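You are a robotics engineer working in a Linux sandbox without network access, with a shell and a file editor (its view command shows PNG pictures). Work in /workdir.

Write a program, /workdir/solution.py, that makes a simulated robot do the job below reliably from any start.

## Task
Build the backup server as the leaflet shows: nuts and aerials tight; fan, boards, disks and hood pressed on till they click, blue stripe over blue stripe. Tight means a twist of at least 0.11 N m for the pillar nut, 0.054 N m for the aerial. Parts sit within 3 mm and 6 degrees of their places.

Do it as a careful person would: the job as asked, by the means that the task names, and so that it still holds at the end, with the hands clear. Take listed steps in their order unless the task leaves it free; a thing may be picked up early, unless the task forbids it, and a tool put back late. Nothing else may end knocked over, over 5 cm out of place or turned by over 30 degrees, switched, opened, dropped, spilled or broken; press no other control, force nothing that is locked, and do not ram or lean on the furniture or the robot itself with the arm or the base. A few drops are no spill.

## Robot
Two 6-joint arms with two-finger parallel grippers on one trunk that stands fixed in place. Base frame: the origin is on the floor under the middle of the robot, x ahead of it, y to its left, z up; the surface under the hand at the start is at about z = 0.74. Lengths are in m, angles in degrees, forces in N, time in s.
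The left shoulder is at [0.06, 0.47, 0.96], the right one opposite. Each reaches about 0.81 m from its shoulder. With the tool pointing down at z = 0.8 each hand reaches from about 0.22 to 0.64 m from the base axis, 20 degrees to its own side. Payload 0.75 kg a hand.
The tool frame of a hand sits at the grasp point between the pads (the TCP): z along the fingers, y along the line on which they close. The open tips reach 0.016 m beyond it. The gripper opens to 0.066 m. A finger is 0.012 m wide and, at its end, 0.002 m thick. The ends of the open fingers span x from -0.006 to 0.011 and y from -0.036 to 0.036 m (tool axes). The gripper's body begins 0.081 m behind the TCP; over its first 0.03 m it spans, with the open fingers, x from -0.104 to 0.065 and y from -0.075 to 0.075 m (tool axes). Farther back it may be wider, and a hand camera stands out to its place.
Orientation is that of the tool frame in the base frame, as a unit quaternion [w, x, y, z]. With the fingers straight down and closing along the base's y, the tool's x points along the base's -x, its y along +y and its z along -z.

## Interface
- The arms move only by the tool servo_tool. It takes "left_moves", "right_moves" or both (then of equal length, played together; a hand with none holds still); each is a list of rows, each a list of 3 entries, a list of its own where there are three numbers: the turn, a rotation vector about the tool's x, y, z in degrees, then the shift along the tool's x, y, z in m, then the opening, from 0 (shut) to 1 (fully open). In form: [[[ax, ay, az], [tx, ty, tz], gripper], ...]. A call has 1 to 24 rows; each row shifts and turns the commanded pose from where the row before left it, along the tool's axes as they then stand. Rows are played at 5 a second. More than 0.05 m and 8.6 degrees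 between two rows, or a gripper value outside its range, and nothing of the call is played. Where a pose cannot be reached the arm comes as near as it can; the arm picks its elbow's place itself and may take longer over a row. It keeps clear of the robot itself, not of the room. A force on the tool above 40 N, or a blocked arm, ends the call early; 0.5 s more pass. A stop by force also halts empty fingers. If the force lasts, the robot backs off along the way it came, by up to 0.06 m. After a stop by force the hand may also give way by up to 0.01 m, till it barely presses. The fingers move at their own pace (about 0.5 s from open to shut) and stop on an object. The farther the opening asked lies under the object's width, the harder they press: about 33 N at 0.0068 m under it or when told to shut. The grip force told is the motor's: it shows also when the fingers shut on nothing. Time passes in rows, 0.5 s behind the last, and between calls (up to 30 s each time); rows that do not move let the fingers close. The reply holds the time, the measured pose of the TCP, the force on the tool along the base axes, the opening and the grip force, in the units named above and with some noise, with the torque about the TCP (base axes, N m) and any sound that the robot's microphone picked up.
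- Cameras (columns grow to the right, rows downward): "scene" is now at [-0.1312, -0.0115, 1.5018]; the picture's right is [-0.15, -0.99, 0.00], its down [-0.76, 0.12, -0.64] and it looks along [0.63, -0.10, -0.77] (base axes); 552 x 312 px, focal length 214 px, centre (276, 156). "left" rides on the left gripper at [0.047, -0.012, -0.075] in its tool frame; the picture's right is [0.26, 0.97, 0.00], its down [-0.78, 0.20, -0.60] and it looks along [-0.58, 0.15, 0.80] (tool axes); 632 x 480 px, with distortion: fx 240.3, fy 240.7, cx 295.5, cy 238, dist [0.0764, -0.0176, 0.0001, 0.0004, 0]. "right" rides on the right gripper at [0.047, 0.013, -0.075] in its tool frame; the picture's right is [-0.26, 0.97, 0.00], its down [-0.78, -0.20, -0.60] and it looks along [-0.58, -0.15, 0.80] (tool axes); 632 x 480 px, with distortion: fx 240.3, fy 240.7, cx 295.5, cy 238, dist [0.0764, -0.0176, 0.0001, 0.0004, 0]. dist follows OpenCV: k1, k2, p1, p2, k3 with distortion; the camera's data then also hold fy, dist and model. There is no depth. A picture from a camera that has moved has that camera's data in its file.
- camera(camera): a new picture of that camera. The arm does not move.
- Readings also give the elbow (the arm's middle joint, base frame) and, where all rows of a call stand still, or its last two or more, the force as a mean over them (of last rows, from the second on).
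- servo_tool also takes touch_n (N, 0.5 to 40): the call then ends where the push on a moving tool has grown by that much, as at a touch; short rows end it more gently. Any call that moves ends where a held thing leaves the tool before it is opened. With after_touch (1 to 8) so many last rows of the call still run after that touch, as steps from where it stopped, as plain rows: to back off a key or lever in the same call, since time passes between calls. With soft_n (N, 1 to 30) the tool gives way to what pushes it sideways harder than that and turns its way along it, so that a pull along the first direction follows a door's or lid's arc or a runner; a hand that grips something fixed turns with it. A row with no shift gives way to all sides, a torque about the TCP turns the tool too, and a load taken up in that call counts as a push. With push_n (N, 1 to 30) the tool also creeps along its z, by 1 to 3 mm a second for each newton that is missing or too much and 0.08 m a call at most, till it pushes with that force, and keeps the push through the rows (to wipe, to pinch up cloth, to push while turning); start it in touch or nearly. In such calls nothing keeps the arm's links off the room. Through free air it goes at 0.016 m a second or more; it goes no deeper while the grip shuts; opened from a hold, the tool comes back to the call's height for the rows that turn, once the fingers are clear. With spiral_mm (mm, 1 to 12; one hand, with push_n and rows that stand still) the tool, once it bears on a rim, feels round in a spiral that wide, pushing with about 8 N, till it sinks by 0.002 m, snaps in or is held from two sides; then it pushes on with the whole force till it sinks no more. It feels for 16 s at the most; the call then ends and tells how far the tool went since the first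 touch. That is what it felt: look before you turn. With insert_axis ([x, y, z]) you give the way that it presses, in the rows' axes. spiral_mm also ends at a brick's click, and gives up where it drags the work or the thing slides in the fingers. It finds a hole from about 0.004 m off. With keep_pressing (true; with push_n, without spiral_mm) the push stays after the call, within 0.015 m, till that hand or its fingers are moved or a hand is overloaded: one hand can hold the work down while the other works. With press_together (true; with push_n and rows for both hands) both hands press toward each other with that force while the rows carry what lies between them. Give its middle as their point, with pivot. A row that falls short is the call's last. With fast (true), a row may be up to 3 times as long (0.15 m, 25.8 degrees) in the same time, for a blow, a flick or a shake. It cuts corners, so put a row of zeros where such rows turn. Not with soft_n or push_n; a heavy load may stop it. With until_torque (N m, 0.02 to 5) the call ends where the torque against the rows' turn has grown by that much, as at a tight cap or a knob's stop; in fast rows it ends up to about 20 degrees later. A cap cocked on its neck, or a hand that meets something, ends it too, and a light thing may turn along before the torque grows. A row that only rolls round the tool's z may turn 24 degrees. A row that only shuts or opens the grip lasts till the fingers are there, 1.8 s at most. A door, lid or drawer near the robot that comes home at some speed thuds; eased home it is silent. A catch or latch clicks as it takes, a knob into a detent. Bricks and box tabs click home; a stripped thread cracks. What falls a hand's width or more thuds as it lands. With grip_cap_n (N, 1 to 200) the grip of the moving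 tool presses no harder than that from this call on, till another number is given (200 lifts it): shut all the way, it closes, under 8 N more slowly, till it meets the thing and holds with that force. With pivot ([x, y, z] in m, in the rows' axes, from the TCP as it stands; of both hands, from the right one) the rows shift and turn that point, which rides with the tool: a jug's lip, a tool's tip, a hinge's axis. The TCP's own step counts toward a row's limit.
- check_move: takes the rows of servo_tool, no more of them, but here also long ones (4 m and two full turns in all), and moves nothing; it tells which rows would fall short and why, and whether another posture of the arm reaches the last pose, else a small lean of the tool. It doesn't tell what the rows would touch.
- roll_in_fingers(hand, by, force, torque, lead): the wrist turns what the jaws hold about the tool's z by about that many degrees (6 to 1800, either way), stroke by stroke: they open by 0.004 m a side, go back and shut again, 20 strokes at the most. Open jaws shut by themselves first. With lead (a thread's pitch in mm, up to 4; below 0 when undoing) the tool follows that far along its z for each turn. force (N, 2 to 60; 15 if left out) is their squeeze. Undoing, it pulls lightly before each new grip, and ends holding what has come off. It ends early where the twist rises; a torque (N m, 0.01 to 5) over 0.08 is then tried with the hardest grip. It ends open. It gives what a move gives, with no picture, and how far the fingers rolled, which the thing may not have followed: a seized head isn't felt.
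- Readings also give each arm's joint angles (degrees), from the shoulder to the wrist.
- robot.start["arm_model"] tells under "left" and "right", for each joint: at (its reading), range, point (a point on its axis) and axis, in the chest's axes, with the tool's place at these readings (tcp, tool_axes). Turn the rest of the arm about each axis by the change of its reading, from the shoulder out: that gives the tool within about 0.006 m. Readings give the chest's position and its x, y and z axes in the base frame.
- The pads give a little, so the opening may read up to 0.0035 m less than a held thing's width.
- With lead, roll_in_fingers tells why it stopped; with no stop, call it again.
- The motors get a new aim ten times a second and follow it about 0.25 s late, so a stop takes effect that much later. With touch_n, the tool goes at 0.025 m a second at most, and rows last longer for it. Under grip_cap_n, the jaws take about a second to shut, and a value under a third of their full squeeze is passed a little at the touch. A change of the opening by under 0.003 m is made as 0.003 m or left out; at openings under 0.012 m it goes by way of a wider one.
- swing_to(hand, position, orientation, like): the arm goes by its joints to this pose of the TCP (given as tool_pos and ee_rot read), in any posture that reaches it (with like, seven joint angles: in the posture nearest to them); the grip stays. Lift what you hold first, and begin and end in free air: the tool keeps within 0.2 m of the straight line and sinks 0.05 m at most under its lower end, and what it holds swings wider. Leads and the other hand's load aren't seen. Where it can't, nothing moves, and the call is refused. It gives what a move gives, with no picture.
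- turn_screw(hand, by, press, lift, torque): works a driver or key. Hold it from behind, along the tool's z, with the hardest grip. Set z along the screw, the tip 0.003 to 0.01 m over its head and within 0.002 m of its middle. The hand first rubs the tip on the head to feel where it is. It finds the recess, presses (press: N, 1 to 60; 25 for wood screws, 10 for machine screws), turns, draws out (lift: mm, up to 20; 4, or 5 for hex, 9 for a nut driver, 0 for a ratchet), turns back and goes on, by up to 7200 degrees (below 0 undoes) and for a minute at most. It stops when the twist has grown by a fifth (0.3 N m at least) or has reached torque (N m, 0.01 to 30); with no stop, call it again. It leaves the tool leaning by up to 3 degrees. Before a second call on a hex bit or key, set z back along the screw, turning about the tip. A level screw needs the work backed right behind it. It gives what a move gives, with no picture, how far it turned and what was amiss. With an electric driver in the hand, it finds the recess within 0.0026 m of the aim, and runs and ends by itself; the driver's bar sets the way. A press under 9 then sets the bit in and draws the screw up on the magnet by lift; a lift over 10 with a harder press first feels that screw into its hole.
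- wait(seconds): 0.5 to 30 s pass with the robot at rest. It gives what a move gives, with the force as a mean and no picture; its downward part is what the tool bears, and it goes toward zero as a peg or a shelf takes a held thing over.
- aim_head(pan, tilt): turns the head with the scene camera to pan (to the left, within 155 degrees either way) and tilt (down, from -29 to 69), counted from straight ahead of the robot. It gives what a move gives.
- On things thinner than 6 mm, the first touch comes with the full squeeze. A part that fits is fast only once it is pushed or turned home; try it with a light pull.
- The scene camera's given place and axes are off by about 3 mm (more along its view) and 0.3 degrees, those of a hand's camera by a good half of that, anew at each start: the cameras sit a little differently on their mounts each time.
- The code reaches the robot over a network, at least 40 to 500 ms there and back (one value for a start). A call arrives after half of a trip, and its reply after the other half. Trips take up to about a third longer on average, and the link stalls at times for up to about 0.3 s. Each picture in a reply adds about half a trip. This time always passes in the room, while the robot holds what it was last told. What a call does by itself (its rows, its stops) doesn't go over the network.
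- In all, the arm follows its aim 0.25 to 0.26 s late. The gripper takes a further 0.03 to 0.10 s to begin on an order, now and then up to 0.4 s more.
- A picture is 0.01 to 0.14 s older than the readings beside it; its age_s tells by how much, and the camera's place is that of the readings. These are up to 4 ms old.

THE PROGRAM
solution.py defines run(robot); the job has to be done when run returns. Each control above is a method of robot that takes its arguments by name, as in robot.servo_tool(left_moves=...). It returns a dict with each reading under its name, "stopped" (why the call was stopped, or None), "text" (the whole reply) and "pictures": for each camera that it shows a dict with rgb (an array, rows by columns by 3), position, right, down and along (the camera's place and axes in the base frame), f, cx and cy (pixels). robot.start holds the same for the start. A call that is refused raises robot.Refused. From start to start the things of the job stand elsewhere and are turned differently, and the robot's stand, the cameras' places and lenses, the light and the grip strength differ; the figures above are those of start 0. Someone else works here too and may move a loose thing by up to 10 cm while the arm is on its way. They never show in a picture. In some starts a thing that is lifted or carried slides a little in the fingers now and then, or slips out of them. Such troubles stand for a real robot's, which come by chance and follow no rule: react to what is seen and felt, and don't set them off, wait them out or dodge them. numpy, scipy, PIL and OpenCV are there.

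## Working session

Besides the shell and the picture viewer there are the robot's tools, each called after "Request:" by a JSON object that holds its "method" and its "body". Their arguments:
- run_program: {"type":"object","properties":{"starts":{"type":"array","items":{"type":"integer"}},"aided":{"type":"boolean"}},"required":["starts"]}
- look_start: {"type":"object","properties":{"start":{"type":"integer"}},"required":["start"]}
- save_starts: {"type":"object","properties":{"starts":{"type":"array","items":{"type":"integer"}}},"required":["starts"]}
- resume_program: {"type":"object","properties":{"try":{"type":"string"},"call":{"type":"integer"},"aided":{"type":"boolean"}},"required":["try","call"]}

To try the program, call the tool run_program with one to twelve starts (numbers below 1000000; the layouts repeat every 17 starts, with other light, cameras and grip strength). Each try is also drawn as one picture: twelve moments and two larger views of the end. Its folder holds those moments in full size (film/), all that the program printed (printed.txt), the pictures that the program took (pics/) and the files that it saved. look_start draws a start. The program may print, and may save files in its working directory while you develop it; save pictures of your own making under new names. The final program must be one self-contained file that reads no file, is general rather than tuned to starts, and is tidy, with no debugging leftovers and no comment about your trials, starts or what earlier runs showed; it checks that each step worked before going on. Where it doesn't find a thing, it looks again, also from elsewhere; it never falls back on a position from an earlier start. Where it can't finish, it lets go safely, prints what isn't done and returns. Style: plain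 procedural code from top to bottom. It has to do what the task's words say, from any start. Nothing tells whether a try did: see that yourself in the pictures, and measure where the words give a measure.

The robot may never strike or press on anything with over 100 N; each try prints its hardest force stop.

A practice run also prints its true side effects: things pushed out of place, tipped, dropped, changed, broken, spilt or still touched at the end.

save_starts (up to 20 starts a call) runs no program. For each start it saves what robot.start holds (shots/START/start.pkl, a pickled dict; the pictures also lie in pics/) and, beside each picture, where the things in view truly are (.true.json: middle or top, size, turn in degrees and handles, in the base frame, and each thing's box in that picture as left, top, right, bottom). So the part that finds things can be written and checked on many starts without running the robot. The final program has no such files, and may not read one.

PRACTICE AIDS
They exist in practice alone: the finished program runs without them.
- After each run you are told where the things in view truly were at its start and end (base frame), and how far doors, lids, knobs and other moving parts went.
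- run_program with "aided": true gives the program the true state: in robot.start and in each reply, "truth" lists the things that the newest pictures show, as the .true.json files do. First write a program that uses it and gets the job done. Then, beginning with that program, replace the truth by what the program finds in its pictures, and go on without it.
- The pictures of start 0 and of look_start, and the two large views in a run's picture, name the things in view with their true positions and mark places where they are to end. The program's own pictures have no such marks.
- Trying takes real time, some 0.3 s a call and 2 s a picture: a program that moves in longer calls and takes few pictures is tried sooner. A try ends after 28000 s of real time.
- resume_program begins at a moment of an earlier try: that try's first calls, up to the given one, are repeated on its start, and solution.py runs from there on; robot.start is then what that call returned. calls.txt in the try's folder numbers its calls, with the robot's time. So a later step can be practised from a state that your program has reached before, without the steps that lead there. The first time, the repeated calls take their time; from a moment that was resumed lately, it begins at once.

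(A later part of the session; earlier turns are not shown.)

```bash
cd /workdir && cat src/70_fitting.py
```

```text
# ---------------------------------------------------------------- fitting a held part

# How far over its seat a part first meets what guides it (mm).
ENTRIES = {"processor": 3.5, "heat sink": 11, "nut": 6.8, "fan": 3.6, "wireless card": 7.1, "memory": 7.1, "disk": 17.1,
           "hood": 10.9, "aerial": 6.8}
# How far over its seat a part may still be when it rests on its catch (mm).
CATCHES = {"disk": 2.8, "hood": 3.3}
# How far a rod sinks over its stud before the thread takes it (mm).
STEPS = {"nut": 2.8, "aerial": 3.9}
CLICKING = ("fan", "wireless card", "memory", "disk", "hood")
# The twist that counts as tight (N m). The aerial needs less, but the wrist's friction can feign that much.
TIGHT = {"nut": 0.11, "aerial": 0.1}
STROKE = 155 * DEG


def choose_seat(hand, name):
    """Of the turns with which the held part fits its seat, the easiest for this hand, in the frame of what takes it."""
    base, seat = SEATS[name]
    seats = seat @ seat_turns(name)
    costs = grip_costs(name, pose_of(base) @ seats, [grip is ARMS[hand]["grip"] for grip in GRIPS[kind_of(name)]])
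    costs = costs[:, HANDS.index(hand)].min(1)
    if kind_of(name) in RODS:
        costs += 0.3 * readings_for(hand, pose_of(base) @ seats @ ARMS[hand]["grip"]["pose"])[:, 5]
    return seats[costs.argmin()]


def off_seat(name, seat):
    """The twist from a part's seat to the part."""
    return to_twist(inverse(seat) @ between(SEATS[name][0], name))


def over(hand, seat, height):
    """The joint readings at which the held part is this high over its seat."""
    return holding(hand, pose_of(SEATS[held_by(hand)][0]) @ seat @ shift(z=height))


def side_view(hand):
    """The joint readings at which the other hand's camera best sees the held part from the side, or None."""
    name, watcher = held_by(hand), other(hand)
    points = apply(pose_of(name), balls_of(name)[:, :3])
    points = points[points[:, 2] < points[:, 2].min() + 0.035]
    eyes = np.array([frame(p=points.mean(0)) @ bearing @ spin(Y, dip * DEG) @ shift(z=-distance) @ twirl @ spin(X, -20 * DEG)
                     for bearing in spins(18) for dip in (118, 130) for distance in (0.2, 0.25, 0.3) for twirl in spins(8)])
    tools = eyes @ inverse(MOUNTS[watcher])
    joints, balls = readings_for(watcher, tools), hand_balls(FULL_WIDTH)
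    holder = apply(pose_of(hand), hand_balls(ARMS[hand]["width"])[:, :3])
    aside = (tools[:, 1, 3] - pose_of(hand)[1, 3]) * np.sign(SHOULDERS[watcher][1])
    best, most = None, 0
    for i in np.flatnonzero((joint_room(joints) > 6 * DEG) & (aside > 0.05) & (tools[:, 2, 2] < -0.25)):
        gap = norm(apply(tools[i], balls[::3, None, :3]) - holder[::3]).min()
        if gap > 0.06 and clearance(tools[i], balls, [watcher]) > 0.02:
            eye = inverse(eyes[i])
            seen = apply(eye, points)
            bodies = [(shape, eye @ pose) for shape, pose in bodies_before(watcher, name)]
            clear = (cast(seen / seen[:, 2:], bodies, eye[:3, 2])[0] > seen[:, 2]).mean()
            worth = clear * (0.4 + abs(eyes[i, :3, 2] @ pose_of(hand)[:3, 1])) * (2 - tools[i, 2, 2]) / norm(seen.mean(0))
            best, most = (joints[i], worth) if worth > most else (best, most)
    return best


def watch(hand):
    """Learns from the other hand's camera how the held part stands to its seat."""
    name, watcher, joints = held_by(hand), other(hand), side_view(hand)
    if joints is not None:
        set_width(watcher, FULL_WIDTH)
        travel(watcher, joints)
        view = look(watcher, SEATS[name][0])
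        any(notice(view, name, slip(hand, *far)) for far in ([(1.5, 2)] if name == "hood" else [(3, 5), (5, 14)]))
        park(watcher)


def line_up(hand, seat, height, watched):
    """Holds the part this high over its seat, going by pictures that show both. The hood hides its seat from its own hand."""
    name = held_by(hand)
    bases = [] if name == "hood" else [SEATS[name][0]]
    travel(hand, raised(hand, over(hand, seat, height), 0.03))
    loosen("case", creep(0.5, 0.3))
    look(hand, *bases)
    if watched or name == "hood":
        watch(hand)
    move(hand, [over(hand, seat, height + 3 * MM)], 6 * MM, free=kind_of(name) not in EDGE_ON)
    look(hand, *bases)
    settle(hand, over(hand, seat, height), 1.0 * MM)


def push_down(hand, seat, height, force, rows=3):
    """Brings the held part to this height over its seat, pushing straight down with this force. Gives where it got to."""
    glide(hand, over(hand, seat, min(height, off_seat(held_by(hand), seat)[2] - 1 * MM)), rows, force)
    return off_seat(held_by(hand), seat)


def tipped(name, seat):
    """True if a card has gone aside as it does when one corner is caught and it turns between the pads."""
    return kind_of(name) in EDGE_ON and norm(off_seat(name, seat)[:2]) > 4 * MM


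def follow_down(hand, seat):
    """Lets a part that has found its guide slide down it. True if it comes near its seat."""
    name = held_by(hand)
    near, height = CATCHES.get(kind_of(name), 3.8) * MM, off_seat(name, seat)[2]
    for force in (3, 3, 3, 5, 8):
        if height > near - 1 * MM and not clicked():
            before, height = height, push_down(hand, seat, max(height - 5 * MM, 0), force)[2]
            if not clicked() and (height > max(before - 1.5 * MM, near + 2.5 * MM) or tipped(name, seat)):
                return False
    return height < near or clicked()


def hover(hand, seat, height):
    """Lifts the held part straight up to this height, and only then brings it over this seat."""
    name = held_by(hand)
    if off_seat(name, seat)[2] < height - 1 * MM:
        glide(hand, raised(hand, ARMS[hand]["joints"], height - off_seat(name, seat)[2]), 4)
    settle(hand, over(hand, seat, height), 0.8 * MM, kind_of(name) not in EDGE_ON)


def trial_shift(hand, lap, attempt):
    """Where a part is tried: first at its seat, then a card to and fro along its slot and anything else round about."""
    if kind_of(held_by(hand)) in EDGE_ON:
        way = np.cross(ARMS[hand]["grip"]["pads"][:3, 1], Z) * (-1) ** (lap + attempt)
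    else:
        way = turn(Z, (attempt * 120 + lap * 60) * DEG) @ X
    return way * (1.6 + 0.45 * lap) * MM * (attempt > 0)


def touch_down(hand, seat, spot):
    """Lowers the held part by way of this spot in its seat's frame till it sinks no more. Gives the spot at which it stands."""
    for step in range(5):
        push_down(hand, seat @ shift(*spot[:2]), spot[2] - 1.5 * MM, 2, 3 if step else 5)
        before, spot = spot, off_seat(held_by(hand), seat)[:3]
        if step and spot[2] > before[2] - 0.6 * MM:
            break
    return spot


def feel_for_stud(hand, seat, lap):
    """Sets the held rod on its stud well off the middle, then tries places till it sinks by a step. Gives the seat as felt, or None."""
    entry, step, spots = ENTRIES[kind_of(held_by(hand))] * MM, STEPS[kind_of(held_by(hand))] * MM, []
    aims = [turn(Z, 2.4 * lap) @ Y * 3.4 * MM] + [trial_shift(hand, lap, attempt) for attempt in range(4)]
    while aims:
        aim, level = aims.pop(0), max([entry] + [spot[2] for spot in spots])
        hover(hand, seat @ shift(*aim), level + 4.5 * MM)
        spots.append(touch_down(hand, seat, aim + level * Z))
        top = max(spot[2] for spot in spots)
        sunk = [spot for spot in spots if abs(top - spot[2] - step) < 0.75 * MM and norm(spot[:2]) < 4.5 * MM]
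        if sunk and sunk[-1] is spots[-1]:
            return seat @ shift(*spots[-1][:2], top - entry)
        if sunk and len(spots) < 5:
            aims.insert(0, sunk[-1] * (1, 1, 0))
    hover(hand, seat, level + 4.5 * MM)
    return None


def feel_for_guide(hand, seat, lap):
    """Touches the held part down lightly, each time a little elsewhere, till it slides in. Gives the seat as felt, or None."""
    name = held_by(hand)
    entry, drift = ENTRIES[kind_of(name)] * MM, np.zeros(3)
    for attempt in range(3):
        aim = seat @ shift(*trial_shift(hand, lap, attempt))
        if attempt:
            hover(hand, aim @ shift(*-drift), max(entry, off[2]) + 2.5 * MM)
        off = push_down(hand, aim @ shift(*-drift), entry - 3.5 * MM, 2 * (entry < 10 * MM), 5)[:3] - drift
        felt, aside = aim @ shift(*off[:2]), norm(off_seat(name, seat)[:2])
        if off[2] < entry - 1.3 * MM and (name != "fan" or aside < 2 * MM) and follow_down(hand, felt):
            return felt
        if tipped(name, felt) or off_seat(name, seat)[2] < entry - 7 * MM:
            break
        drift += 0.4 * np.clip(off, -3 * MM, 3 * MM) * (1, 1, 0)
    hover(hand, seat, max(entry, off[2]) + 2.5 * MM)
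    if kind_of(name) in EDGE_ON:
        square_up(hand)
    return None


def enter(hand, seat, again):
    """Brings the held part into what guides it to its seat. Gives the seat as it was felt."""
    name = held_by(hand)
    SESSION["heard"], is_rod = "", kind_of(name) in RODS
    for lap in range(4):
        line_up(hand, seat, (ENTRIES[kind_of(name)] + (5 if is_rod else 3)) * MM, lap > 0 or again)
        felt = (feel_for_stud if is_rod else feel_for_guide)(hand, seat, lap)
        if felt is not None:
            return felt
    raise Trouble("the " + name + " does not go in")


def clicked():
    return "snap" in SESSION["heard"] or "click" in SESSION["heard"]


def stands_proud(name, seat):
    """True if a part lies beside its seat or has a corner up."""
    points = balls_of(name)[:, :3]
    gaps = apply(inverse(seat) @ between(SEATS[name][0], name), points) - points
    return gaps[:, 2].max() > 1.2 * MM or norm(gaps[:, :2]).max() > 3.5 * MM


def press_home(hand, seat, felt):
    """Pushes the held part home and lets it go."""
    name = held_by(hand)
    base, clicks = SEATS[name][0], kind_of(name) in CLICKING
    for forces in ((9, 14, 19, 24), (14, 24, 29, 33)) if clicks else ((5,),):
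        for force in forces:
            if not clicked() and not tipped(name, felt):
                push_down(hand, felt, 0, force)
        if clicks and not clicked():
            glide(hand, over(hand, felt, off_seat(name, felt)[2] + 3 * MM), 4)
    if not (clicked() if clicks else off_seat(name, felt)[2] < 2.5 * MM):
        if kind_of(name) in EDGE_ON:
            square_up(hand)
        raise Trouble("the " + name + " does not go home")
    let_go(hand, base)
    note(name, base, seat, spread(0.3, 0.3))
    rise(hand, 0.03)
    view = look(hand, base)
    if not clicks and notice(view, name, spread(1.5, 2)) and stands_proud(name, seat):
        attach(name, None)
        raise Trouble("the " + name + " is off its seat")
    note(name, base, seat, spread(0.3, 0.3))


def twist_on(hand):
    """The torque against a roll to the right, as the motors tell it."""
    return -ARMS[hand]["torque"] @ pose_of(hand)[:3, 2]


def lasting_twist(hand, idle, least):
    """Rolls on in small steps while the twist beyond `idle` stays over `least`. Gives the twists that it read."""
    twists = [twist_on(hand)]
    while len(twists) < 10 and np.mean(twists) - idle > least:
        roll(hand, ARMS[hand]["aim"][5] + 2.5 * DEG)
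        twists.append(twist_on(hand))
    return twists


def take_again(hand, name):
    """Opens the hand, turns it back and closes it on a rod that stands on its stud. Gives the wrist's own friction."""
    grip = ARMS[hand]["grip"]
    roll(hand, -STROKE, grip["opening"])
    friction = -twist_on(hand)
    loosen(root_of(name), creep(1, 1))
    look(hand, SEATS[name][0])
    goals = readings_for(hand, pose_of(name) @ spins(72) @ grip["pose"] @ shift(-0.7 * MM))
    settle(hand, goals[np.abs(goals[:, 5] + STROKE).argmin()], 1.0 * MM)
    close_on(hand, name, grip)
    relax(hand)
    return friction


def screw_home(hand):
    """Turns a rod down its thread, stroke by stroke, till the pads slip on it with a twist that is tight."""
    name = held_by(hand)
    (base, seat), tight, idle = SEATS[name], TIGHT[kind_of(name)], [0.05] * 3
    relax(hand)
    note(name, base, seat @ shift(z=1.5 * MM), spread(0.1, 0.1))
    for _ in range(16):
        idle.append(take_again(hand, name))
        for end in np.linspace(-STROKE, STROKE - 20 * DEG, 5)[1:]:
            roll(hand, end)
            twists = lasting_twist(hand, np.mean(idle), 0.5 * tight + 0.01)
            if len(twists) == 10:
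                break
            idle += twists
        if len(twists) == 10 and np.mean(twists[1:]) - np.mean(idle) > tight:
            relax(hand)
            set_width(hand, ARMS[hand]["grip"]["opening"])
            note(name, base, seat, spread(0.1, 0.1))
            back_off(hand, name)
            return
    raise Trouble("the " + name + " does not get tight")


def take_in_place(name):
    """Grips a part that is on its seat but not yet fast; a rod is gripped along its axis. Gives the hand."""
    poses, grips = stances(name)[0], GRIPS[kind_of(name)]
    costs = grip_costs(name, poses, [grip["fits"] and not (kind_of(name) in RODS and grip["lean"]) for grip in grips])
    if not np.isfinite(costs.min()):
        raise OutOfReach("the " + name + " is out of reach")
    stance, h, g = np.unravel_index(costs.argmin(), costs.shape)
    pick(HANDS[h], name, poses[stance], grips[g])
    return HANDS[h]


def start_thread(hand, seat):
    """Gives a rod on its stud the first turns. A leaning hand cannot turn it, and leaves it there."""
    name = held_by(hand)
    if push_down(hand, seat, ENTRIES[kind_of(name)] * MM / 2, 0)[2] > (ENTRIES[kind_of(name)] - 0.5) * MM:
        raise Trouble("the " + name + " does not stay on its stud")
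    if not ARMS[hand]["grip"]["lean"]:
        roll(hand, STROKE)
        return
    let_go(hand, SEATS[name][0])
    note(name, SEATS[name][0], SEATS[name][1] @ shift(z=2 * MM), spread(0.3, 0.3))
    back_off(hand, name)


def fit(name):
    """Brings a part to its seat and makes it fast there."""
    if not in_place(name):
        again = bool(holder_of(name))
        hand = fetch(name)
        seat = choose_seat(hand, name)
        felt = enter(hand, seat, again)
        if kind_of(name) in RODS:
            start_thread(hand, felt)
    if in_place(name):
        SESSION["heard"], seat = "", between(SEATS[name][0], name)
        felt = seat
        hand = take_in_place(name)
    if kind_of(name) in RODS:
        screw_home(hand)
    else:
        press_home(hand, seat, felt)
```

```bash
cd /workdir && cat src/80_job.py src/65_ways.py
```

```text
# ---------------------------------------------------------------- the job

def step_back():
    """After a step has gone wrong: frees the hands of what is fixed and lifts them clear."""
    for hand in HANDS:
        if held_by(hand) == "case":
            release_case(hand)
        if not held_by(hand) and ARMS[hand]["opening"] == 0:
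            set_width(hand, ARMS[hand]["width"] + 0.01)
        if clearance(pose_of(hand), moving_balls(hand), [hand]) < 0.015:
            rise(hand, 0.04)


def build_in(name):
    """Fits one part, trying anew when something goes wrong. True if it is home."""
    names, stuck = list(SEATS)[list(SEATS).index(name):], False
    for attempt in range(10):
        try:
            if attempt:
                step_back()
            find_strays()
            if attempt and holder_of(name) and kind_of(name) not in EDGE_ON + LARGE:
                ARMS[holder_of(name)]["grip"]["cost"] += 0.3
                set_down(name)
            if stuck:
                bring_case([name] + names, 3)
            elif not in_place(name) and not holder_of(name):
                if name == "processor" or work_costs(pose_of("case")[None], [name])[0] > 2.5:
                    bring_case(names)
            fit(name)
            return True
        except (Trouble, SESSION["robot"].Refused) as trouble:
            print("Setback with the " + name + ":", trouble)
            stuck = isinstance(trouble, OutOfReach) and not stuck
    return False


def lower_and_open(hand):
    """Lets go of a part where it is, as low as it will go."""
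    for _ in range(30):
        if clearance(pose_of(hand), moving_balls(hand), [hand]) > 6 * MM:
            glide(hand, raised(hand, ARMS[hand]["joints"], -8 * MM), 2)
    let_go(hand, None)
    rise(hand, 0.05)


def withdraw():
    """Leaves the hands empty and clear of the work."""
    for hand in HANDS:
        for step in (step_back, lambda: held_by(hand) and set_down(held_by(hand)),
                     lambda: held_by(hand) and lower_and_open(hand), lambda: park(hand)):
            try:
                step()
            except (Trouble, SESSION["robot"].Refused) as trouble:
                print("Setback in withdrawing:", trouble)


def run(robot):
    wake_arms(robot)
    undone = list(SEATS)
    try:
        first_survey()
        while undone and build_in(undone[0]):
            del undone[0]
    except (Trouble, robot.Refused) as trouble:
        print("Cannot begin:", trouble)
    withdraw()
    print("Not done: " + ", ".join(undone) if undone else "The server is built.")


# ---------------------------------------------------------------- bringing things to where they are needed

def hop(name, fitting, room=None):
    """Takes a part and, unless that grip serves to fit it, sets it down where a better one is to be had."""
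    stance, hand, grip, target = next_hop(name, fitting, room)
    if held_by(hand) != name:
        pick(hand, name, stance, grip)
        rise(hand, 0.03)
        look(hand)
    if target is not None:
        put(hand, target)


def set_down(name):
    hop(name, fitting_costs(name), room_map([name]))


def shifts_of(neighbour, name):
    """The small shifts open to a part's neighbour: what it then costs to take the part, the hand, the grip and the place."""
    here, options = pose_of(neighbour), []
    shifts = frame(p=np.vstack([0.02 * circle(12), 0.035 * circle(12)]))
    targets = (shifts[:, None] @ here @ spin(Z, np.array([-10, 0, 10]) * DEG)).reshape(-1, 4, 4)
    targets = targets[footprint_room(neighbour, targets, room_map([neighbour])) > 6 * MM]
    for target in targets:
        costs = grip_costs(neighbour, np.array([here, target]), unblocked(neighbour)).max(0)
        NODES[neighbour]["pose"] = target
        h, g = np.unravel_index(costs.argmin(), costs.shape)
        options.append((picking_costs(name)[1].min() + 0.2 * costs.min(), HANDS[h], GRIPS[kind_of(neighbour)][g], target))
        NODES[neighbour]["pose"] = here
    return options


def make_room(name):
    """Where the fingers hardly get at a part, shifts what hems it in."""
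    options = [option + (thing,) for thing in ("peg holder", "hood", "fan", "heat sink")
               if thing in NODES and NODES[thing]["parent"] is None and not rides_on(name, thing) and thing not in SESSION["origins"]
               and shape_gaps(shape_of(thing), between(thing, name)[None, :3, 3], 0)[0] < 0.08 for option in shifts_of(thing, name)]
    cost, hand, grip, target, thing = min(options, key=lambda option: option[0], default=[np.inf] * 5)
    if cost < picking_costs(name)[1].min() - 0.5:
        pick(hand, thing, pose_of(thing), grip)
        leave(hand, target)


def askew(hand):
    """True if the held part needs a new grip: it has slid between the pads, or the fingertips would touch down before it."""
    name, grip = held_by(hand), ARMS[hand]["grip"]
    off = to_twist(inverse(grip["pads"]) @ grip["pose"] @ NODES[name]["pose"] @ grip["pads"])
    shifts, turns = (2.5 * MM, 4 * DEG) if kind_of(name) in RODS else (6 * MM, 10 * DEG)
    loose = name in ("heat sink", "fan") and abs(off[2]) > shifts
    deep = name == "processor" and apply(between(name, hand), FINGER_BALLS[:, :3])[:, 2].min() < -1.1 * MM
    return kind_of(name) not in EDGE_ON + LARGE and (abs(off[0]) > shifts or abs(off[4]) > turns or loose or deep)


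def fetch(name):
    """Takes a part in a grip that serves to fit it. Gives the hand."""
    for hand in HANDS:
        if held_by(hand) not in (None, name):
            set_down(held_by(hand))
    if picking_costs(name)[1].min() > 1.8:
        make_room(name)
    for _ in range(7):
        hop(name, fitting_costs(name))
        hand = holder_of(name)
        if hand and askew(hand):
            set_down(name)
        elif hand:
            return hand
    raise Trouble("the " + name + " does not come to hand")


def clear_way(path):
    """Moves the parts that lie in the way of the case."""
    beside, now = room_beside(path), room_beside(path[:1])
    held = [name for name in map(held_by, HANDS) if name and name != "hood" and kind_of(name) not in EDGE_ON]
    for name in held + sorted(movable_parts(), key=lambda name: kind_of(name) in RODS):
        gap, start = (footprint_room(name, pose_of(name), room) for room in (beside, now))
        if name in held or gap < min(0.012, start - 0.002):
            hop(name, fitting_costs_at(path[-1], name), np.minimum(beside - 0.008, room_map([name])))


def bring_case(names, stay_toll=-SLIDE_TOLL):
    """Draws the case to where these parts can be fitted."""
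    for _ in range(5):
        path = plan_case_path(names, stay_toll)
        if len(path) > 1:
            clear_way(path)
        while path is not None and len(path) > 1:
            path = draw_case(path)
        if path is not None:
            return
        stay_toll = -SLIDE_TOLL
    raise Trouble("the case does not come along")
```

```bash
cd /workdir && cat src/50_grips.py src/55_case.py
```

```text
# ---------------------------------------------------------------- ways to hold the parts

LEANS = (0, -8, 8, -16, 16, -24, 24, -32, 32, -40, 40)


def pinch(point, axis, width, depth, leans=LEANS, cost=0.0, play=5, fits=32, tip=TIP):
    """Grips at a point of a part (mm) that close along an axis and lean about it, the tips `depth` beyond the point.

    With a lean of up to `fits` degrees, a grip also serves to fit the part.
    """
    grips = []
    for lean in leans:
        for side in SIDES:
            along = turn(axis, lean * DEG) @ (X if axis is Z else -Z)
            pads = frame(np.array([np.cross(side * axis, along), side * axis, along]).T, np.array(point) * MM)
            reach = depth - 4 * abs(np.sin(lean * DEG)) * (fits > 0)
            grips.append(dict(pads=pads, pose=pads @ frame(p=reach * MM * Z - tip), width=width * MM, lean=lean,
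                              opening=min(width + 2 * play, 66) * MM, cost=cost, fits=abs(lean) <= fits and axis is not Z))
    return grips


GRIPS = {
    "processor": [grip for axis in (X, Y) for grip in pinch((0, 0, 2.5), axis, 38, 2.2, LEANS[:7])],
    "heat sink": pinch((0, 0, 14), X, 46.2, 8) + pinch((0, 0, 18), X, 46.2, 4, cost=0.3, play=3),
    "fan": [grip for axis in (X, Y) for grip in pinch((0, 0, 7), axis, 46, 4.5)],
    "nut": (pinch((0, 0, 29), Y, 14.8, 5.5, (0,), fits=0, tip=TIP * Z)
            + pinch((0, 0, 28), Y, 14.8, 4, (-38, -44, -52, -67, -82, -97, -112, -127), fits=0)
            + pinch((0, 0, 28), Y, 14.8, 3, (-33, -44, -82, -120, -131), cost=0.3, play=11, fits=0)
            + pinch((0, 0, 28), Y, 14.8, 3, (-60, -82, -104), cost=0.3, play=2.5, fits=0)
            + pinch((0, 0, 14), Y, 9, 3, (-67, -82, -97), cost=0.3, play=4, fits=0)
            + pinch((0, 0, 12), Y, 9, 1, (-37, -52, -112, -127), cost=0.6, play=8, fits=0)
            + pinch((0, 0, 17), Z, 33.6, 2.5, (0,), cost=0.5, play=4, fits=0)
            + pinch((0, 0, 17), Z, 33.6, 0.5, (-45, -25, 25, 45), cost=0.8, fits=0)),
    "wireless card": pinch((0, 0, 25), Y, 4, 9, play=4),
    "memory": pinch((0, 0, 24), X, 4, 9, play=3.5),
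    "disk": pinch((0, 0, 60), X, 10, 10, play=4),
    "hood": [grip for x in (0, -20, 20) for grip in pinch((x, 0, 96), Y, 14, 8, LEANS + (-48, 48), abs(x) / 50, fits=48)],
    "aerial": (pinch((0, 0, 16), Y, 13.6, 7, (0,), play=9, fits=0, tip=TIP * Z)
               + pinch((0, 0, 14), Y, 13.6, 6, (-20, -30, -40, -50), cost=0.3, play=7, fits=50)
               + pinch((0, 0, 55), Y, 10, 2.5, (-45, -68, -92, -115), fits=0)),
    "peg holder": pinch((-87, 0, 19), Y, 24, 2.5, LEANS[:5], play=4),
    "case": (pinch((45, 0, 21.5), X, 15.8, 7, play=4) + pinch((13, 0, 16.5), X, 9.56, 3, cost=0.3)
             + pinch((77, 0, 23.5), X, 15.8, 6, cost=0.7, play=3.5) + pinch((-79, 0, 16.5), X, 9.56, 3, cost=1.5, play=3.5)
             + [grip for y in (-68.6, 68.6) for grip in pinch((0, y, 17.5), Y, 2, 4, cost=1.5, play=4)]
             + pinch((0, 0, 106.4), Y, 14, 8)),
}
WEIGHTS = {"hood": 2.0, "heat sink": 0.5, "disk": 0.8}
# How far the hand must be able to go straight up from a part on its seat (mm).
HEADROOM = {"hood": 50, "disk": 22, "aerial": 60}


def spins(count):
    return spin(Z, np.arange(count) * 2 * np.pi / count)


def stances(name):
    """The poses that a part may be taken to have when it is gripped, and what each costs.

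    A rod looks the same when it is spun, and a lying one swings into line between the closing pads.
    """
    pose = pose_of(name)
    if kind_of(name) not in RODS or holder_of(name):
        return pose[None], np.zeros(1)
    if abs(pose[2, 2]) > 0.9:
        return pose @ spins(24), np.zeros(24)
    pose = pose @ spin(Z, np.arctan2(pose[2, 1], pose[2, 0]) + np.pi)
    head = shift(*apply(pose, 0.65 * shape_of(name)["high"] * Z))
    roll, skew = np.array([(roll, skew) for roll in (0, -11, 11, -22, 22) for skew in (0, -12, 12, -24, 24, -36, 36)]).T
    return head @ spin(Z, skew * DEG) @ inverse(head) @ pose @ spin(Z, roll * DEG), np.abs(roll) / 40 + np.abs(skew) / 40


def picking_costs(name):
    """The stances of a part where it is now, and the cost of each grip on each."""
    poses, extra = stances(name)
    if holder_of(name):
        return poses, np.array([[[0 if held_by(hand) == name and ARMS[hand]["grip"] is grip else np.inf
                                  for grip in GRIPS[kind_of(name)]] for hand in HANDS]])
    costs = grip_costs(name, poses) + extra[:, None, None]
    for i, grip in enumerate(GRIPS[kind_of(name)] if kind_of(name) in RODS else ()):
        fingers = np.einsum("sij,bj->sbi", inverse(pose_of(name)) @ poses @ grip["pose"], hand_points(grip["opening"]))
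        beside = norm((inverse(pose_of(name)) @ poses @ grip["pads"])[:, :2, 3]) > 7 * MM
        costs[beside | (shape_gaps(shape_of(name), fingers[..., :3], 1).min(1) < 2 * MM), :, i] = np.inf
    return poses, costs


def hand_points(width):
    return hand_balls(width) * (1, 1, 1, 0) + (0, 0, 0, 1)


def seat_of(name):
    """Where a part belongs; where what takes it is not in place yet, where it will belong."""
    base, seat = SEATS[name]
    return (pose_of(base) if base == "case" or in_place(base) else seat_of(base)) @ seat


def seat_turns(name):
    """The turns about its own axis with which a part fits its seat."""
    return spins({"heat sink": 2, "fan": 4, "nut": 24, "aerial": 24}.get(kind_of(name), 1))


def ease(hand, tools):
    """What it costs a hand to work at these poses: more when it leans or is near a limit, and endless beyond."""
    room = joint_room(readings_for(hand, tools))
    give = norm(within_reach(hand, tools)[..., :3, 2] - tools[..., :3, 2]) / DEG
    return np.where(room > 0, 0.9 * (1 - tools[..., 2, 2] ** 2) + 0.4 * np.maximum(1 - room / (12 * DEG), 0) ** 2 + 0.4 * give, np.inf)


def grip_costs(name, poses, wanted=True, headroom=10):
    """The cost of each grip of each hand on a part at each of these poses; endless where it is not to be had."""
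    grips = GRIPS[kind_of(name)]
    tools = poses[:, None] @ np.array([grip["pose"] for grip in grips])
    costs = np.stack([np.maximum(ease(hand, tools), ease(hand, above(tools, headroom * MM))) for hand in HANDS], 1)
    costs += [grip["cost"] for grip in grips] + np.where(wanted, 0, np.inf)
    for i, grip in enumerate(grips):
        balls = hand_balls(grip["opening"])
        live = np.flatnonzero(np.isfinite(costs[:, :, i]).any(1))
        lowest = (tools[live, i, 2, :3] @ balls[:, :3].T - balls[:, 3]).min(1, initial=1) + tools[live, i, 2, 3]
        costs[live[lowest < TABLE_Z - 1.5 * MM], :, i] = np.inf
        live = live[lowest >= TABLE_Z - 1.5 * MM]
        gaps = clearance(tools[live, i], balls, [name], table=False, enough=4 * MM)
        costs[live, :, i] += np.where(gaps > -1 * MM, 0.5 * (1 - gaps / (4 * MM)) ** 2, np.inf)[:, None]
    return costs


def unblocked(name):
    """For each grip on a thing, whether what rides on the thing leaves room for it."""
    return np.array([clearance(pose_of(name) @ grip["pose"], hand_balls(grip["opening"]), table=False) > -1.5 * MM
                     for grip in GRIPS[kind_of(name)]])


def fitting_costs(name):
    kind = kind_of(name)
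    return grip_costs(name, seat_of(name) @ seat_turns(name), [grip["fits"] for grip in GRIPS[kind]], HEADROOM.get(kind, 10))


# ---------------------------------------------------------------- planning a part's way to its seat

def room_map(but, overhang=0.0):
    """For each cell of the table, how far it is from the edges and from all things but these."""
    taken = np.any([covered(name, 0) for name in THINGS if name in NODES and not any(rides_on(name, b) for b in but)], axis=0)
    return np.minimum(SESSION["bare"] + overhang * (SESSION["bare"] > 0), distance_from(taken) - CELL / 2)


def footprint_room(name, poses, room):
    """The least value of a map of the table under a thing, at each of these poses."""
    shape = shape_of(name)
    steps = [np.linspace(low, high, 2 + int((high - low) / 0.022)) for low, high in zip(shape["low"], shape["high"])]
    steps[2] = steps[2][:1] if poses[..., 2, 2].min() > 0.99 else steps[2]
    least = np.full(poses.shape[:-2], np.inf)
    for point in np.stack(np.meshgrid(*steps), -1).reshape(-1, 3):
        cell = np.clip(np.round((poses[..., :2, :3] @ point + poses[..., :2, 3] - CELLS[0, 0]) / CELL), 0, np.array(room.shape) - 1)
        least = np.minimum(least, room[cell[..., 0].astype(int), cell[..., 1].astype(int)])
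    return least


def resting_places(name, room):
    """Free places for a part, as poses by spot and by turn, and what each costs."""
    rests = [np.eye(4)] + ([LYING["nut"]] if kind_of(name) == "nut" else [])
    spots = CELLS[::4, ::4][room[::4, ::4] > 0.012]
    spots = spots[np.argsort(-np.minimum(footprint_room(name, frame(p=np.c_[spots, 0 * spots[:, 0]])[:, None] @ spins(8), room).max(1), 0.05)
                             + 0.1 * np.abs(spots[:, 1]))]
    chosen = []
    for spot in spots:
        if all(norm(spot - taken) > 0.02 + 0.1 * abs(spot[1]) for taken in chosen) and len(chosen) < 70:
            chosen.append(spot)
    poses = np.array([shift(*spot, TABLE_Z) @ spins(24) @ rest for spot in chosen for rest in rests])
    gaps = footprint_room(name, poses, room)
    return poses, np.where(gaps > 0.008, 1 + 0.5 * np.maximum(1 - gaps / 0.03, 0) ** 2, np.inf)


def next_hop(name, fitting, room=None):
    """The first hop of the best way to the seat: the part's stance, the hand, the grip and where to leave it.

    That last is None where this grip serves to fit the part. With `room` given, the part is left within it in any case.
    """
    grips, fitting = GRIPS[kind_of(name)], fitting.min(0)
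    starts, now = picking_costs(name)
    direct = togo = fitting + (0 if room is None else np.inf)
    if (now + togo).min() > 1.3 and kind_of(name) not in EDGE_ON:
        poses, tolls = resting_places(name, room_map([name]) if room is None else room)
        tolls += norm(poses[..., :2, 3] - pose_of(name)[:2, 3])
        spins_freely = (kind_of(name) in RODS) & (poses[:, :, 2, 2] > 0.9)
        wanted = np.isfinite(tolls).reshape(-1, 1, 1) & ([grip["cost"] == 0 or grip["fits"] for grip in grips] | np.isfinite(now).any((0, 1)))
        costs = grip_costs(name, poses.reshape(-1, 4, 4), wanted).reshape(*tolls.shape, *fitting.shape)
        togo = fitting
        for _ in range(4):
            onward = np.minimum((costs + togo).min((2, 3)), np.inf if room is None else 9)
            onward = np.where(spins_freely, onward.min(1, keepdims=True), onward)
            via = (costs + (onward + tolls)[..., None, None]).reshape(-1, *fitting.shape)
            togo = np.minimum(fitting, via.min(0))
        togo = np.minimum(direct, via.min(0))
    if not np.isfinite((now + togo).min()):
        raise OutOfReach("no grip leads the " + name + " to its seat")
    stance, hand, grip = np.unravel_index((now + togo).argmin(), now.shape)
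    target = None if togo[hand, grip] == direct[hand, grip] else poses.reshape(-1, 4, 4)[via[:, hand, grip].argmin()]
    return starts[stance], HANDS[hand], grips[grip], target


# ---------------------------------------------------------------- planning where the case is worked on

# What it costs to change the grip on a part by setting it down, and to slide the case once more.
HOP_TOLLS = {"aerial": 2.5, "hood": 30, "wireless card": 30, "memory": 30, "disk": 30}
SLIDE_TOLL = 0.8


def in_case(name):
    """A part's seat in the case's frame."""
    return np.eye(4) if name == "case" else in_case(SEATS[name][0]) @ SEATS[name][1]


def reach_costs(poses, hand, tools):
    """For each pose of the case, how hard it is for a hand to reach the best of these poses over it."""
    wrists = [poses[:, :3, :3] @ apply(tool, -HAND_LENGTH * Z) + poses[:, :3, 3] for tool in tools]
    spare = 0.588 - norm(np.array(wrists) - SHOULDERS[hand]).min(0)
    return np.where(spare > -0.017, 0.5 * np.maximum(1 - spare / 0.025, 0) ** 2 + np.maximum(-spare, 0) / 0.002, 30)


def work_costs(poses, names):
    """For each pose of the case, how hard it is to fit these parts there, going by the arms' reach."""
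    total = np.zeros(len(poses))
    for name in names:
        kind = kind_of(name)
        grips, seats = GRIPS[kind], above(in_case(name), HEADROOM.get(kind, 10) * MM) @ seat_turns(name)[::2 if kind in RODS else 1]
        now, toll = picking_costs(name)[1].min(0), HOP_TOLLS.get(kind, 1.2)
        if now.min() > 1.5 and kind in RODS and pose_of(name)[2, 3] < TABLE_Z + 0.01:
            total += 5 * np.maximum(1 - footprint_room("case", poses, distance_from(covered(name, 0))) / 0.06, 0)
        now = np.minimum(now, np.minimum(toll + now.min(1, keepdims=True), toll + 1.3))
        total += np.min([now[h, i:i + 2].min() + 2 * np.sin(grips[i]["lean"] * DEG) ** 2 + reach_costs(poses, hand, seats @ grips[i]["pose"])
                         for i in range(0, len(grips), 2) if grips[i]["fits"] for h, hand in enumerate(HANDS)], axis=0)
        if kind == "aerial":
            total += np.min([reach_costs(poses, hand, seats[:1] @ grips[0]["pose"]) for hand in HANDS], axis=0)
    return total


def movable_parts():
    """The small parts that lie loose on the table and are not hard to pick up."""
    return [name for name in SEATS if name not in LARGE and NODES[name]["parent"] is None and picking_costs(name)[1].min() < 1.5]


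def blocked(case, name):
    """True if something would be in the way of fitting a part once the case stands at this pose."""
    costs = fitting_costs_at(case, name)
    return not np.isfinite((costs + picking_costs(name)[1].min(0) if kind_of(name) in EDGE_ON else costs).min())


def best_stand(poses, scores, names):
    """The number of the best pose for the case, counting the parts that could not be fitted there."""
    tried = {}
    while len(tried) < 25 and scores.min() < min(tried.values(), default=np.inf):
        best = scores.argmin()
        tried[best] = scores[best] + sum(6 * 0.8 ** i * blocked(poses[best], name) for i, name in enumerate(names))
        scores = np.where(np.abs((poses - poses[best]) * (0.1, 0.1, 0, 1)).max((1, 2)) < 0.012, np.inf, scores)
    return min(tried, key=tried.get)


def plan_case_path(names, stay_toll=-SLIDE_TOLL):
    """The poses through which to slide the case to the best place for fitting these parts."""
    start, first, loose = pose_of("case"), (36, 28, 0), movable_parts()
    grid = np.stack(np.meshgrid(start[0, 3] + np.arange(-36, 17) * 0.008, start[1, 3] + np.arange(-28, 29) * 0.008,
                                heading(start) + np.arange(72) * 5 * DEG, indexing="ij"), -1)
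    poses = frame(turn(Z, grid[..., 2]), np.concatenate([grid[..., :2], np.full_like(grid[..., 2:], TABLE_Z)], -1))
    gaps = footprint_room("case", poses, room_map(["case"] + loose + list(HANDS), 0.012))
    tolls = np.where(gaps >= np.clip(gaps[first], 0.001, 0.006), 0.03 + 0.2 * np.maximum(1 - gaps / 0.016, 0) ** 2, np.inf)
    tolls[[0, -1]] = tolls[:, [0, -1]] = np.inf
    in_way, free = np.zeros(tolls.shape), np.isfinite(tolls)
    for name in loose:
        in_way[free] += footprint_room("case", poses[free], np.where(covered(name, 0.016), 0.0, 1.0)) == 0
    tolls += 0.02 * in_way
    spent, before = np.full(tolls.shape, np.inf), None
    spent[first] = 0
    moves = [(axis, way) for axis in range(3) for way in SIDES]
    while not np.array_equal(spent, before):
        before = spent
        for axis, way in moves:
            spent = np.minimum(spent, np.roll(spent, way, axis) + tolls * (1.5 if axis == 2 else 1))
    open_nodes = np.argwhere(np.isfinite(spent))
    index = tuple(open_nodes.T)
    scores = spent[index] + 0.7 * in_way[index] + 10 * np.minimum(tolls[index], 0.25) + work_costs(poses[index], names)
    scores += np.where(spent[index] == 0, stay_toll, max(stay_toll, 0) * (spent[index] < 0.1))
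    path = [open_nodes[best_stand(poses[index], scores, names)]]
    while spent[tuple(path[0])] > 0:
        around = [(path[0] + way * np.eye(3, dtype=int)[axis]) % spent.shape for axis, way in moves]
        path.insert(0, min(around, key=lambda node: spent[tuple(node)]))
    path = grid[tuple(np.array(path).T)]
    path[:, 2] = np.unwrap(path[:, 2])
    for _ in range(6):
        path[1:-1] = (path[:-2] + 2 * path[1:-1] + path[2:]) / 4
    return np.array([flat(*node) for node in path])


def room_beside(path):
    """For each cell of the table, how far it is from the way of the case."""
    return distance_from(np.any([covered("case", 0, pose) for pose in path], axis=0))


def fitting_costs_at(case, name):
    """The costs of fitting a part once the case stands at this pose."""
    here, NODES["case"]["pose"] = NODES["case"]["pose"], case
    costs = fitting_costs(name)
    NODES["case"]["pose"] = here
    return costs


def case_grip_costs(path):
    """The cost of each grip of each hand on the case along this path; endless where a fitted part is in the way."""
    grips = GRIPS["case"]
    free = unblocked("case") & [(grip["pads"][2, 3] > 0.1) == in_place("hood") for grip in grips]
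    costs = grip_costs("case", path, free) + [np.sin(grip["lean"] * DEG) ** 2 for grip in grips]
    return costs + np.array([[np.inf if held_by(hand) else 0] for hand in HANDS])
```

```bash
cd /workdir && cat src/40_arms.py src/42_room.py
```

```text
# ---------------------------------------------------------------- moving the arms

# The joints sag under gravity and have a dead band, so each aim is set beyond its goal by both.
SAG = np.array([[0, 0, 0], [-2.5, -2.1, -0.55], [0, -2.0, -0.5], [0, 0, -2.6], [0, 0, -2.6], [0, 0, 0]]) * DEG
DEAD_BAND = np.array([0.32, 0.15, 0.35, 0.1, 0.07, 0.26]) * DEG
BAND_PER_SAG = np.array([0, 0.55, 0, 0, 0, 0])
FULL_WIDTH = 0.066
LEVERS = np.array([1, 1, 1, 0.05, 0.05, 0.05])

ARMS = {}
SESSION = {}


class Trouble(Exception):
    """A step did not go as it should."""


class OutOfReach(Trouble):
    """A step cannot be done where things now stand."""


def lose(name):
    """Breaks off the step, so that this thing and what it stands on are looked for before the next try."""
    SESSION["astray"] |= {name, root_of(name) if name in NODES else name}
    raise Trouble("the " + name + " is not where it was")


def listen(reply):
    SESSION["heard"] += "".join(line for line in reply.get("text", "").splitlines() if "heard" in line)
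    return reply


def take_readings(reply):
    for hand in HANDS:
        joints = np.delete(reply[hand + "_joint angles"], 2) * DEG * JOINT_SIGNS[hand]
        slope = jacobian(hand, joints)[:3] * 0.035 * DEG
        gap = reply[hand + "_tool_pos"] - tool_pose(hand, joints)[:3, 3]
        joints += slope.T @ np.linalg.solve(slope @ slope.T + (0.08 * MM) ** 2 * np.eye(3), gap) * 0.035 * DEG
        ARMS[hand].update(joints=joints, width=reply[hand + "_width"], squeeze=reply[hand + "_grasp_force"],
                          force=np.array(reply[hand + "_wrist_force"]), torque=np.array(reply[hand + "_wrist_torque"]))
        stand_at(hand, joints)
    return listen(reply)


def sag(hand, joints):
    frames = joint_frames(hand, joints)
    elbow, wrist, tcp = frames[2][:3, 3], frames[3][:3, 3], apply(frames[5], HAND_LENGTH * Z)
    links = np.array([elbow - SHOULDERS[hand], wrist - elbow, tcp - wrist])
    axes = np.array([T[:3, :3] @ axis for T, axis in zip(frames, JOINT_AXES)])
    return (SAG * (axes @ np.cross(links, -Z).T)).sum(1)


def yielding(hand, joints, wrench):
    """How far the aims must lie beyond the joints for the tool to exert this force and torque."""
    return jacobian(hand, joints).T @ wrench / STIFFNESS


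def on_part(hand, joints, force):
    """The wrench at the TCP that puts this force on the middle of the held part."""
    held = held_by(hand)
    lever = tool_pose(hand, joints)[:3, :3] @ NODES[held]["pose"][:3, 3] if held else np.zeros(3)
    return np.r_[force, np.cross(lever, force)]


def lead(hand, joints, ways):
    """How far each aim must lie beyond its joint to move it this way (-1 or 1), or to leave it at rest (0)."""
    droop = sag(hand, joints) + yielding(hand, joints, on_part(hand, joints, ARMS[hand]["load"] * Z))
    low, high = ARMS[hand]["slack"] + ARMS[hand]["drift"] + droop + np.outer((-1, 1), DEAD_BAND + BAND_PER_SAG * np.abs(droop))
    return (high + low) / 2 + ways * np.maximum(high - low, 0) / 2


def check_hold(hand, stopped):
    name = held_by(hand)
    if name and ("left the tool" in (stopped or "") or ARMS[hand]["width"] < 0.2 * ARMS[hand]["grip"]["width"]):
        ARMS[hand]["load"] = 0.0
        pose = pose_of(name)
        del NODES[name]
        if name == "case":
            note(name, None, flat(pose[0, 3], pose[1, 3], heading(pose)), creep(8, 4))
        lose(name)


def play(hand, rows, aim):
    """Plays rows that end at these joint aims. Gives the reason if the hand was stopped on the way."""
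    stopped = None
    while rows and not stopped:
        stopped = take_readings(SESSION["robot"].servo_tool(**{hand + "_moves": rows[:24]}))["stopped"]
        rows = rows[24:]
    ARMS[hand]["aim"] = aim
    if stopped:
        hold_still(hand)
    check_hold(hand, stopped)
    return stopped


def opening_rows(hand, width):
    """The row that brings the fingers to this width while the hand stands still."""
    if width is None:
        return []
    ARMS[hand]["opening"] = float(np.clip(width / FULL_WIDTH, 0, 1))
    return [[[0, 0, 0], [0, 0, 0], ARMS[hand]["opening"]]]


def set_width(hand, width):
    play(hand, opening_rows(hand, width) * 2, ARMS[hand]["aim"])


def send(hand, aims):
    """Leads the hand through these joint aims."""
    rows = []
    for last, aim in zip([ARMS[hand]["aim"]] + aims, aims):
        whole = to_twist(inverse(tool_pose(hand, last)) @ tool_pose(hand, aim))
        count = 1 + int(max(norm(whole[:3]) / 0.045, norm(whole[3:]) / (8 * DEG), np.abs(aim - last).max() / (9 * DEG)))
        poses = [tool_pose(hand, joints) for joints in np.linspace(last, aim, count + 1)]
        steps = [to_twist(inverse(a) @ b) for a, b in zip(poses, poses[1:])]
        rows += [[(step[3:] / DEG).tolist(), step[:3].tolist(), ARMS[hand]["opening"]] for step in steps]
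    return play(hand, rows, aims[-1])


def roll(hand, angle, width=None):
    """Turns the last joint alone to this angle, after bringing the fingers to this width."""
    aim, rows = ARMS[hand]["aim"], opening_rows(hand, width)
    count = 1 + int(abs(angle - aim[5]) / (23 * DEG))
    rows += [[[0, 0, (angle - aim[5]) / count / DEG], [0, 0, 0], ARMS[hand]["opening"]]] * count
    return play(hand, rows, np.r_[aim[:5], angle])


def ways_between(hand, start, goal):
    return np.sign(goal - start) * (np.abs(goal - start) * norm(jacobian(hand, start).T * LEVERS) > 0.2 * MM)


def aims_between(hand, start, goal, rows):
    """Aims that ease the joints from one posture to another, and rest there for a row."""
    ways = ways_between(hand, start, goal)
    shares = (1 - np.cos(np.linspace(0.5 if rows > 3 else 1.5, np.pi, rows + 1)[1:])) / 2
    return [joints + lead(hand, joints, ways) for joints in start + np.outer(np.r_[shares, 1], goal - start)]


def glide(hand, goal, rows, push=0.0):
    """Moves straight to these joint readings, at the end pushing down with this force if something is in the way."""
    aims = aims_between(hand, ARMS[hand]["joints"], goal, rows)
    if push:
        aims[-1:] = [aims[-1] + yielding(hand, goal, on_part(hand, goal, -push * Z)) * share for share in (0.4, 0.8, 1, 1)]
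    return send(hand, aims)


def relax(hand):
    glide(hand, ARMS[hand]["joints"], 1)


def move(hand, stops, pace=0.03, free=True):
    """Moves by way of these joint readings, with this many metres to a row. In free air it learns from its misses."""
    arm, aims = ARMS[hand], []
    for start, goal in zip([arm["joints"]] + stops, stops):
        way = max(norm(jacobian(hand, (start + goal) / 2)[:3] @ (goal - start)), np.abs(goal - start).max() * 0.3)
        arm["drift"] *= 0.85 * np.exp(-way / 0.1)
        aims += aims_between(hand, start, goal, 2 + int(way / pace))
    if send(hand, aims):
        raise Trouble("the " + hand + " hand met something")
    if free:
        ways, short = ways_between(hand, start, goal), np.clip(goal - arm["joints"], -0.6 * DEG, 0.6 * DEG)
        arm["slack"] += np.where([ways < 0, ways > 0], 0.12 * short, 0.04 * short * np.abs(ways))
        arm["drift"] += 0.4 * short * np.abs(ways)


def settle(hand, goal, tolerance=0.8 * MM, free=True):
    """Brings the joint readings to the goal."""
    for allowed in tolerance * np.linspace(1, 2, 7):
        if norm(jacobian(hand, goal) @ (goal - ARMS[hand]["joints"]) * LEVERS) > allowed:
            move(hand, [goal], 6 * MM, free)


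def aim_anew(hand, aim):
    """Sets the joints' aims outright: the sum of many rows strays from them, and a stop loses track of them."""
    pose = tool_pose(hand, aim)
    x, y, z, w = Rotation.from_matrix(pose[:3, :3]).as_quat()
    like = np.insert(aim * JOINT_SIGNS[hand] / DEG, 2, 0)
    try:
        take_readings(SESSION["robot"].swing_to(hand=hand, position=pose[:3, 3].tolist(), orientation=[w, x, y, z], like=like.tolist()))
    except SESSION["robot"].Refused:
        pass
    ARMS[hand]["aim"] = aim


def hold_still(hand):
    aim_anew(hand, ARMS[hand]["joints"] + lead(hand, ARMS[hand]["joints"], 0))


def wake_arms(robot):
    SESSION.update(robot=robot, heard="", astray=set(), dim=set(), origins={}, misses=[])
    note_hands()
    for hand in HANDS:
        ARMS[hand] = dict(opening=1.0, load=0.0, slack=np.zeros((2, 6)), drift=np.zeros(6))
    take_readings(robot.start)
    for hand in HANDS:
        hold_still(hand)


# ---------------------------------------------------------------- room to move

DECK_FRONT, DECK_TOP = 0.185, 0.836
TIP = np.array([3.3, 0, 16.66]) * MM


def finger_balls():
    """Points on a finger with its pad in y = 0, each with the margin that it is to keep."""
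    shares = np.array([0, 0.04, 0.09, 0.15, 0.22, 0.3, 0.4, 0.52, 0.65, 0.8, 1])[:, None]
    edges = (((8.6, 0), (25.5, 1)), ((-1.9, 0), (-24, 5)), ((8.6, 2), (21, 30)), ((-1.9, 2), (-22, 30)), ((3.3, 2), (0, 30)),
             ((3.3, 0), (0, 0)))
    balls = [np.array([*tip, 16.7, 0]) + shares * (np.array([*root, -45, 2]) - [*tip, 16.7, 0]) for tip, root in edges]
    return np.vstack(balls + [(x, y, z, 7) for x in (-22, 0, 24) for y in (8, 24) for z in (-51, -64, -77)]) * MM


def body_balls():
    """The rail of the fingers, the camera before it, the block behind it, and the wrist."""
    rail = [(x, y, -95, 16) for x in (-14, 0, 14) for y in np.linspace(-64, 64, 9)]
    camera = [(x, y, -84, 13) for x in (38, 54) for y in (-13, 13)]
    block = [(x, y, z, 16) for x in (-93, -74, -55) for y in (-15, 0, 15) for z in (-95, -114)]
    return np.array(rail + camera + block + [(0, 0, -130, 40), (0, 0, -165, 48), (0, 0, -200, 55)], float) * MM


FINGER_BALLS, BODY_BALLS = finger_balls(), body_balls()


def hand_balls(width):
    return np.vstack([(FINGER_BALLS + (0, width / 2, 0, 0)) * (1, side, 1, 1) for side in SIDES] + [BODY_BALLS])


def balls_of(name):
    """Points all over a thing, in its own frame."""
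    shape = shape_of(name)
    if "balls" not in shape:
        points = np.vstack([shape["points"]] + [solid_corners(solid) for solid in shape["solids"]])
        pitch = norm(shape["high"] - shape["low"]) / 22
        points = points[np.unique(np.round(points / pitch), axis=0, return_index=True)[1]]
        shape["balls"] = np.c_[points, np.zeros(len(points))]
    return shape["balls"]


def moved_balls(pose, balls):
    return np.c_[apply(pose, balls[:, :3]), balls[:, 3]]


def shape_gaps(shape, points, within):
    """How far points lie outside a shape; exact only where that is less than `within`."""
    gaps = np.maximum(shape["low"] - points, points - shape["high"]).max(-1)
    near = gaps < within
    gaps[near] = np.maximum.reduceat(points[near] @ shape["planes"][:, :3].T + shape["planes"][:, 3], shape["first"], axis=1).min(1)
    return gaps


def clearance(poses, balls, but=(), table=True, enough=0.03):
    """For each pose, the least gap between these balls and the room, leaving out some things and what rides on them."""
    points = np.einsum("...ij,bj->...bi", poses[..., :3, :3], balls[:, :3]) + poses[..., None, :3, 3]
    x, z = points[..., 0], points[..., 2]
    gaps = np.minimum(np.maximum(x - DECK_FRONT, z - DECK_TOP), 0.8 * (SESSION.get("far", 1) - x) + 0.55 * (z - TABLE_Z))
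    gaps = np.minimum(gaps, z - TABLE_Z) if table else gaps
    for name in THINGS:
        if name in NODES and not any(rides_on(name, other) for other in but):
            gaps = np.minimum(gaps, shape_gaps(shape_of(name), apply(inverse(pose_of(name)), points), enough + balls[:, 3]))
    return np.minimum((gaps - balls[:, 3]).min(-1), enough)


def moving_balls(hand):
    """The hand as it is now, with what it holds."""
    held = held_by(hand)
    return np.vstack([hand_balls(ARMS[hand]["width"])] + ([moved_balls(NODES[held]["pose"], balls_of(held))] if held else []))


def true_poses(hand, readings):
    return np.array([tool_pose(hand, joints + NODES[hand]["offsets"]) for joints in readings]) @ NODES[hand]["pose"]


def raised(hand, joints, height):
    """The posture in which the hand is this much higher, drawn back toward its shoulder as far as its reach demands."""
    pose = tool_pose(hand, joints)
    back = unit((SHOULDERS[hand] - pose[:3, 3]) * (1, 1, 0))
    options = joints_for(hand, frame(p=height * Z + np.outer(np.arange(0, 0.15, 0.005), back)) @ pose)
    options[:, 5] = joints[5] + wrap(options[:, 5] - joints[5])
    return np.clip(options[np.minimum(joint_room(options), 0).argmax()], JOINT_LOW, JOINT_HIGH)


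def path_clearance(hand, stops):
    readings = [joints for a, b in zip(stops, stops[1:]) for joints in np.linspace(a, b, 3 + int(np.abs(b - a).max() / (2.5 * DEG)))]
    return clearance(true_poses(hand, readings), moving_balls(hand), [hand]).min()


def travel(hand, goal):
    """Up, across and down to these joint readings, clear of all that is known; a load is carried no higher than needed."""
    start, balls = ARMS[hand]["joints"], moving_balls(hand)
    ends = true_poses(hand, [start, goal])
    lows = [(apply(pose, balls[:, :3])[:, 2] - balls[:, 3]).min() - TABLE_Z for pose in ends]
    paths = [[start, goal]] if norm(ends[0, :3, 3] - ends[1, :3, 3]) < 0.06 and np.abs(goal - start).max() < 0.5 else []
    paths += [[start] + [raised(hand, end, height - low) for end, low in zip((start, goal), lows) if low < height - 0.01] + [goal]
              for height in ((0.035, 0.06, 0.09) if held_by(hand) else ()) + (0.13, 0.17, 0.21, 0.25)]
    wanted = min(0.8 * clearance(ends, balls, [hand]).min() - 1 * MM, 0.02)
    rooms = [min(path_clearance(hand, path), wanted) for path in paths]
    if max(rooms) < min(wanted, 0):
        raise OutOfReach("there is no free way for the " + hand + " hand")
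    move(hand, paths[int(np.argmax(rooms))][1:])
    aim_anew(hand, ARMS[hand]["aim"])


def rise(hand, height):
    move(hand, [raised(hand, ARMS[hand]["joints"], height)], 6 * MM)


def park(hand):
    goal = joints_for(hand, frame(DOWN, (0.28, SHOULDERS[hand][1], 1.04)))
    if np.abs(goal - ARMS[hand]["joints"]).max() > 8 * DEG:
        travel(hand, goal)
```

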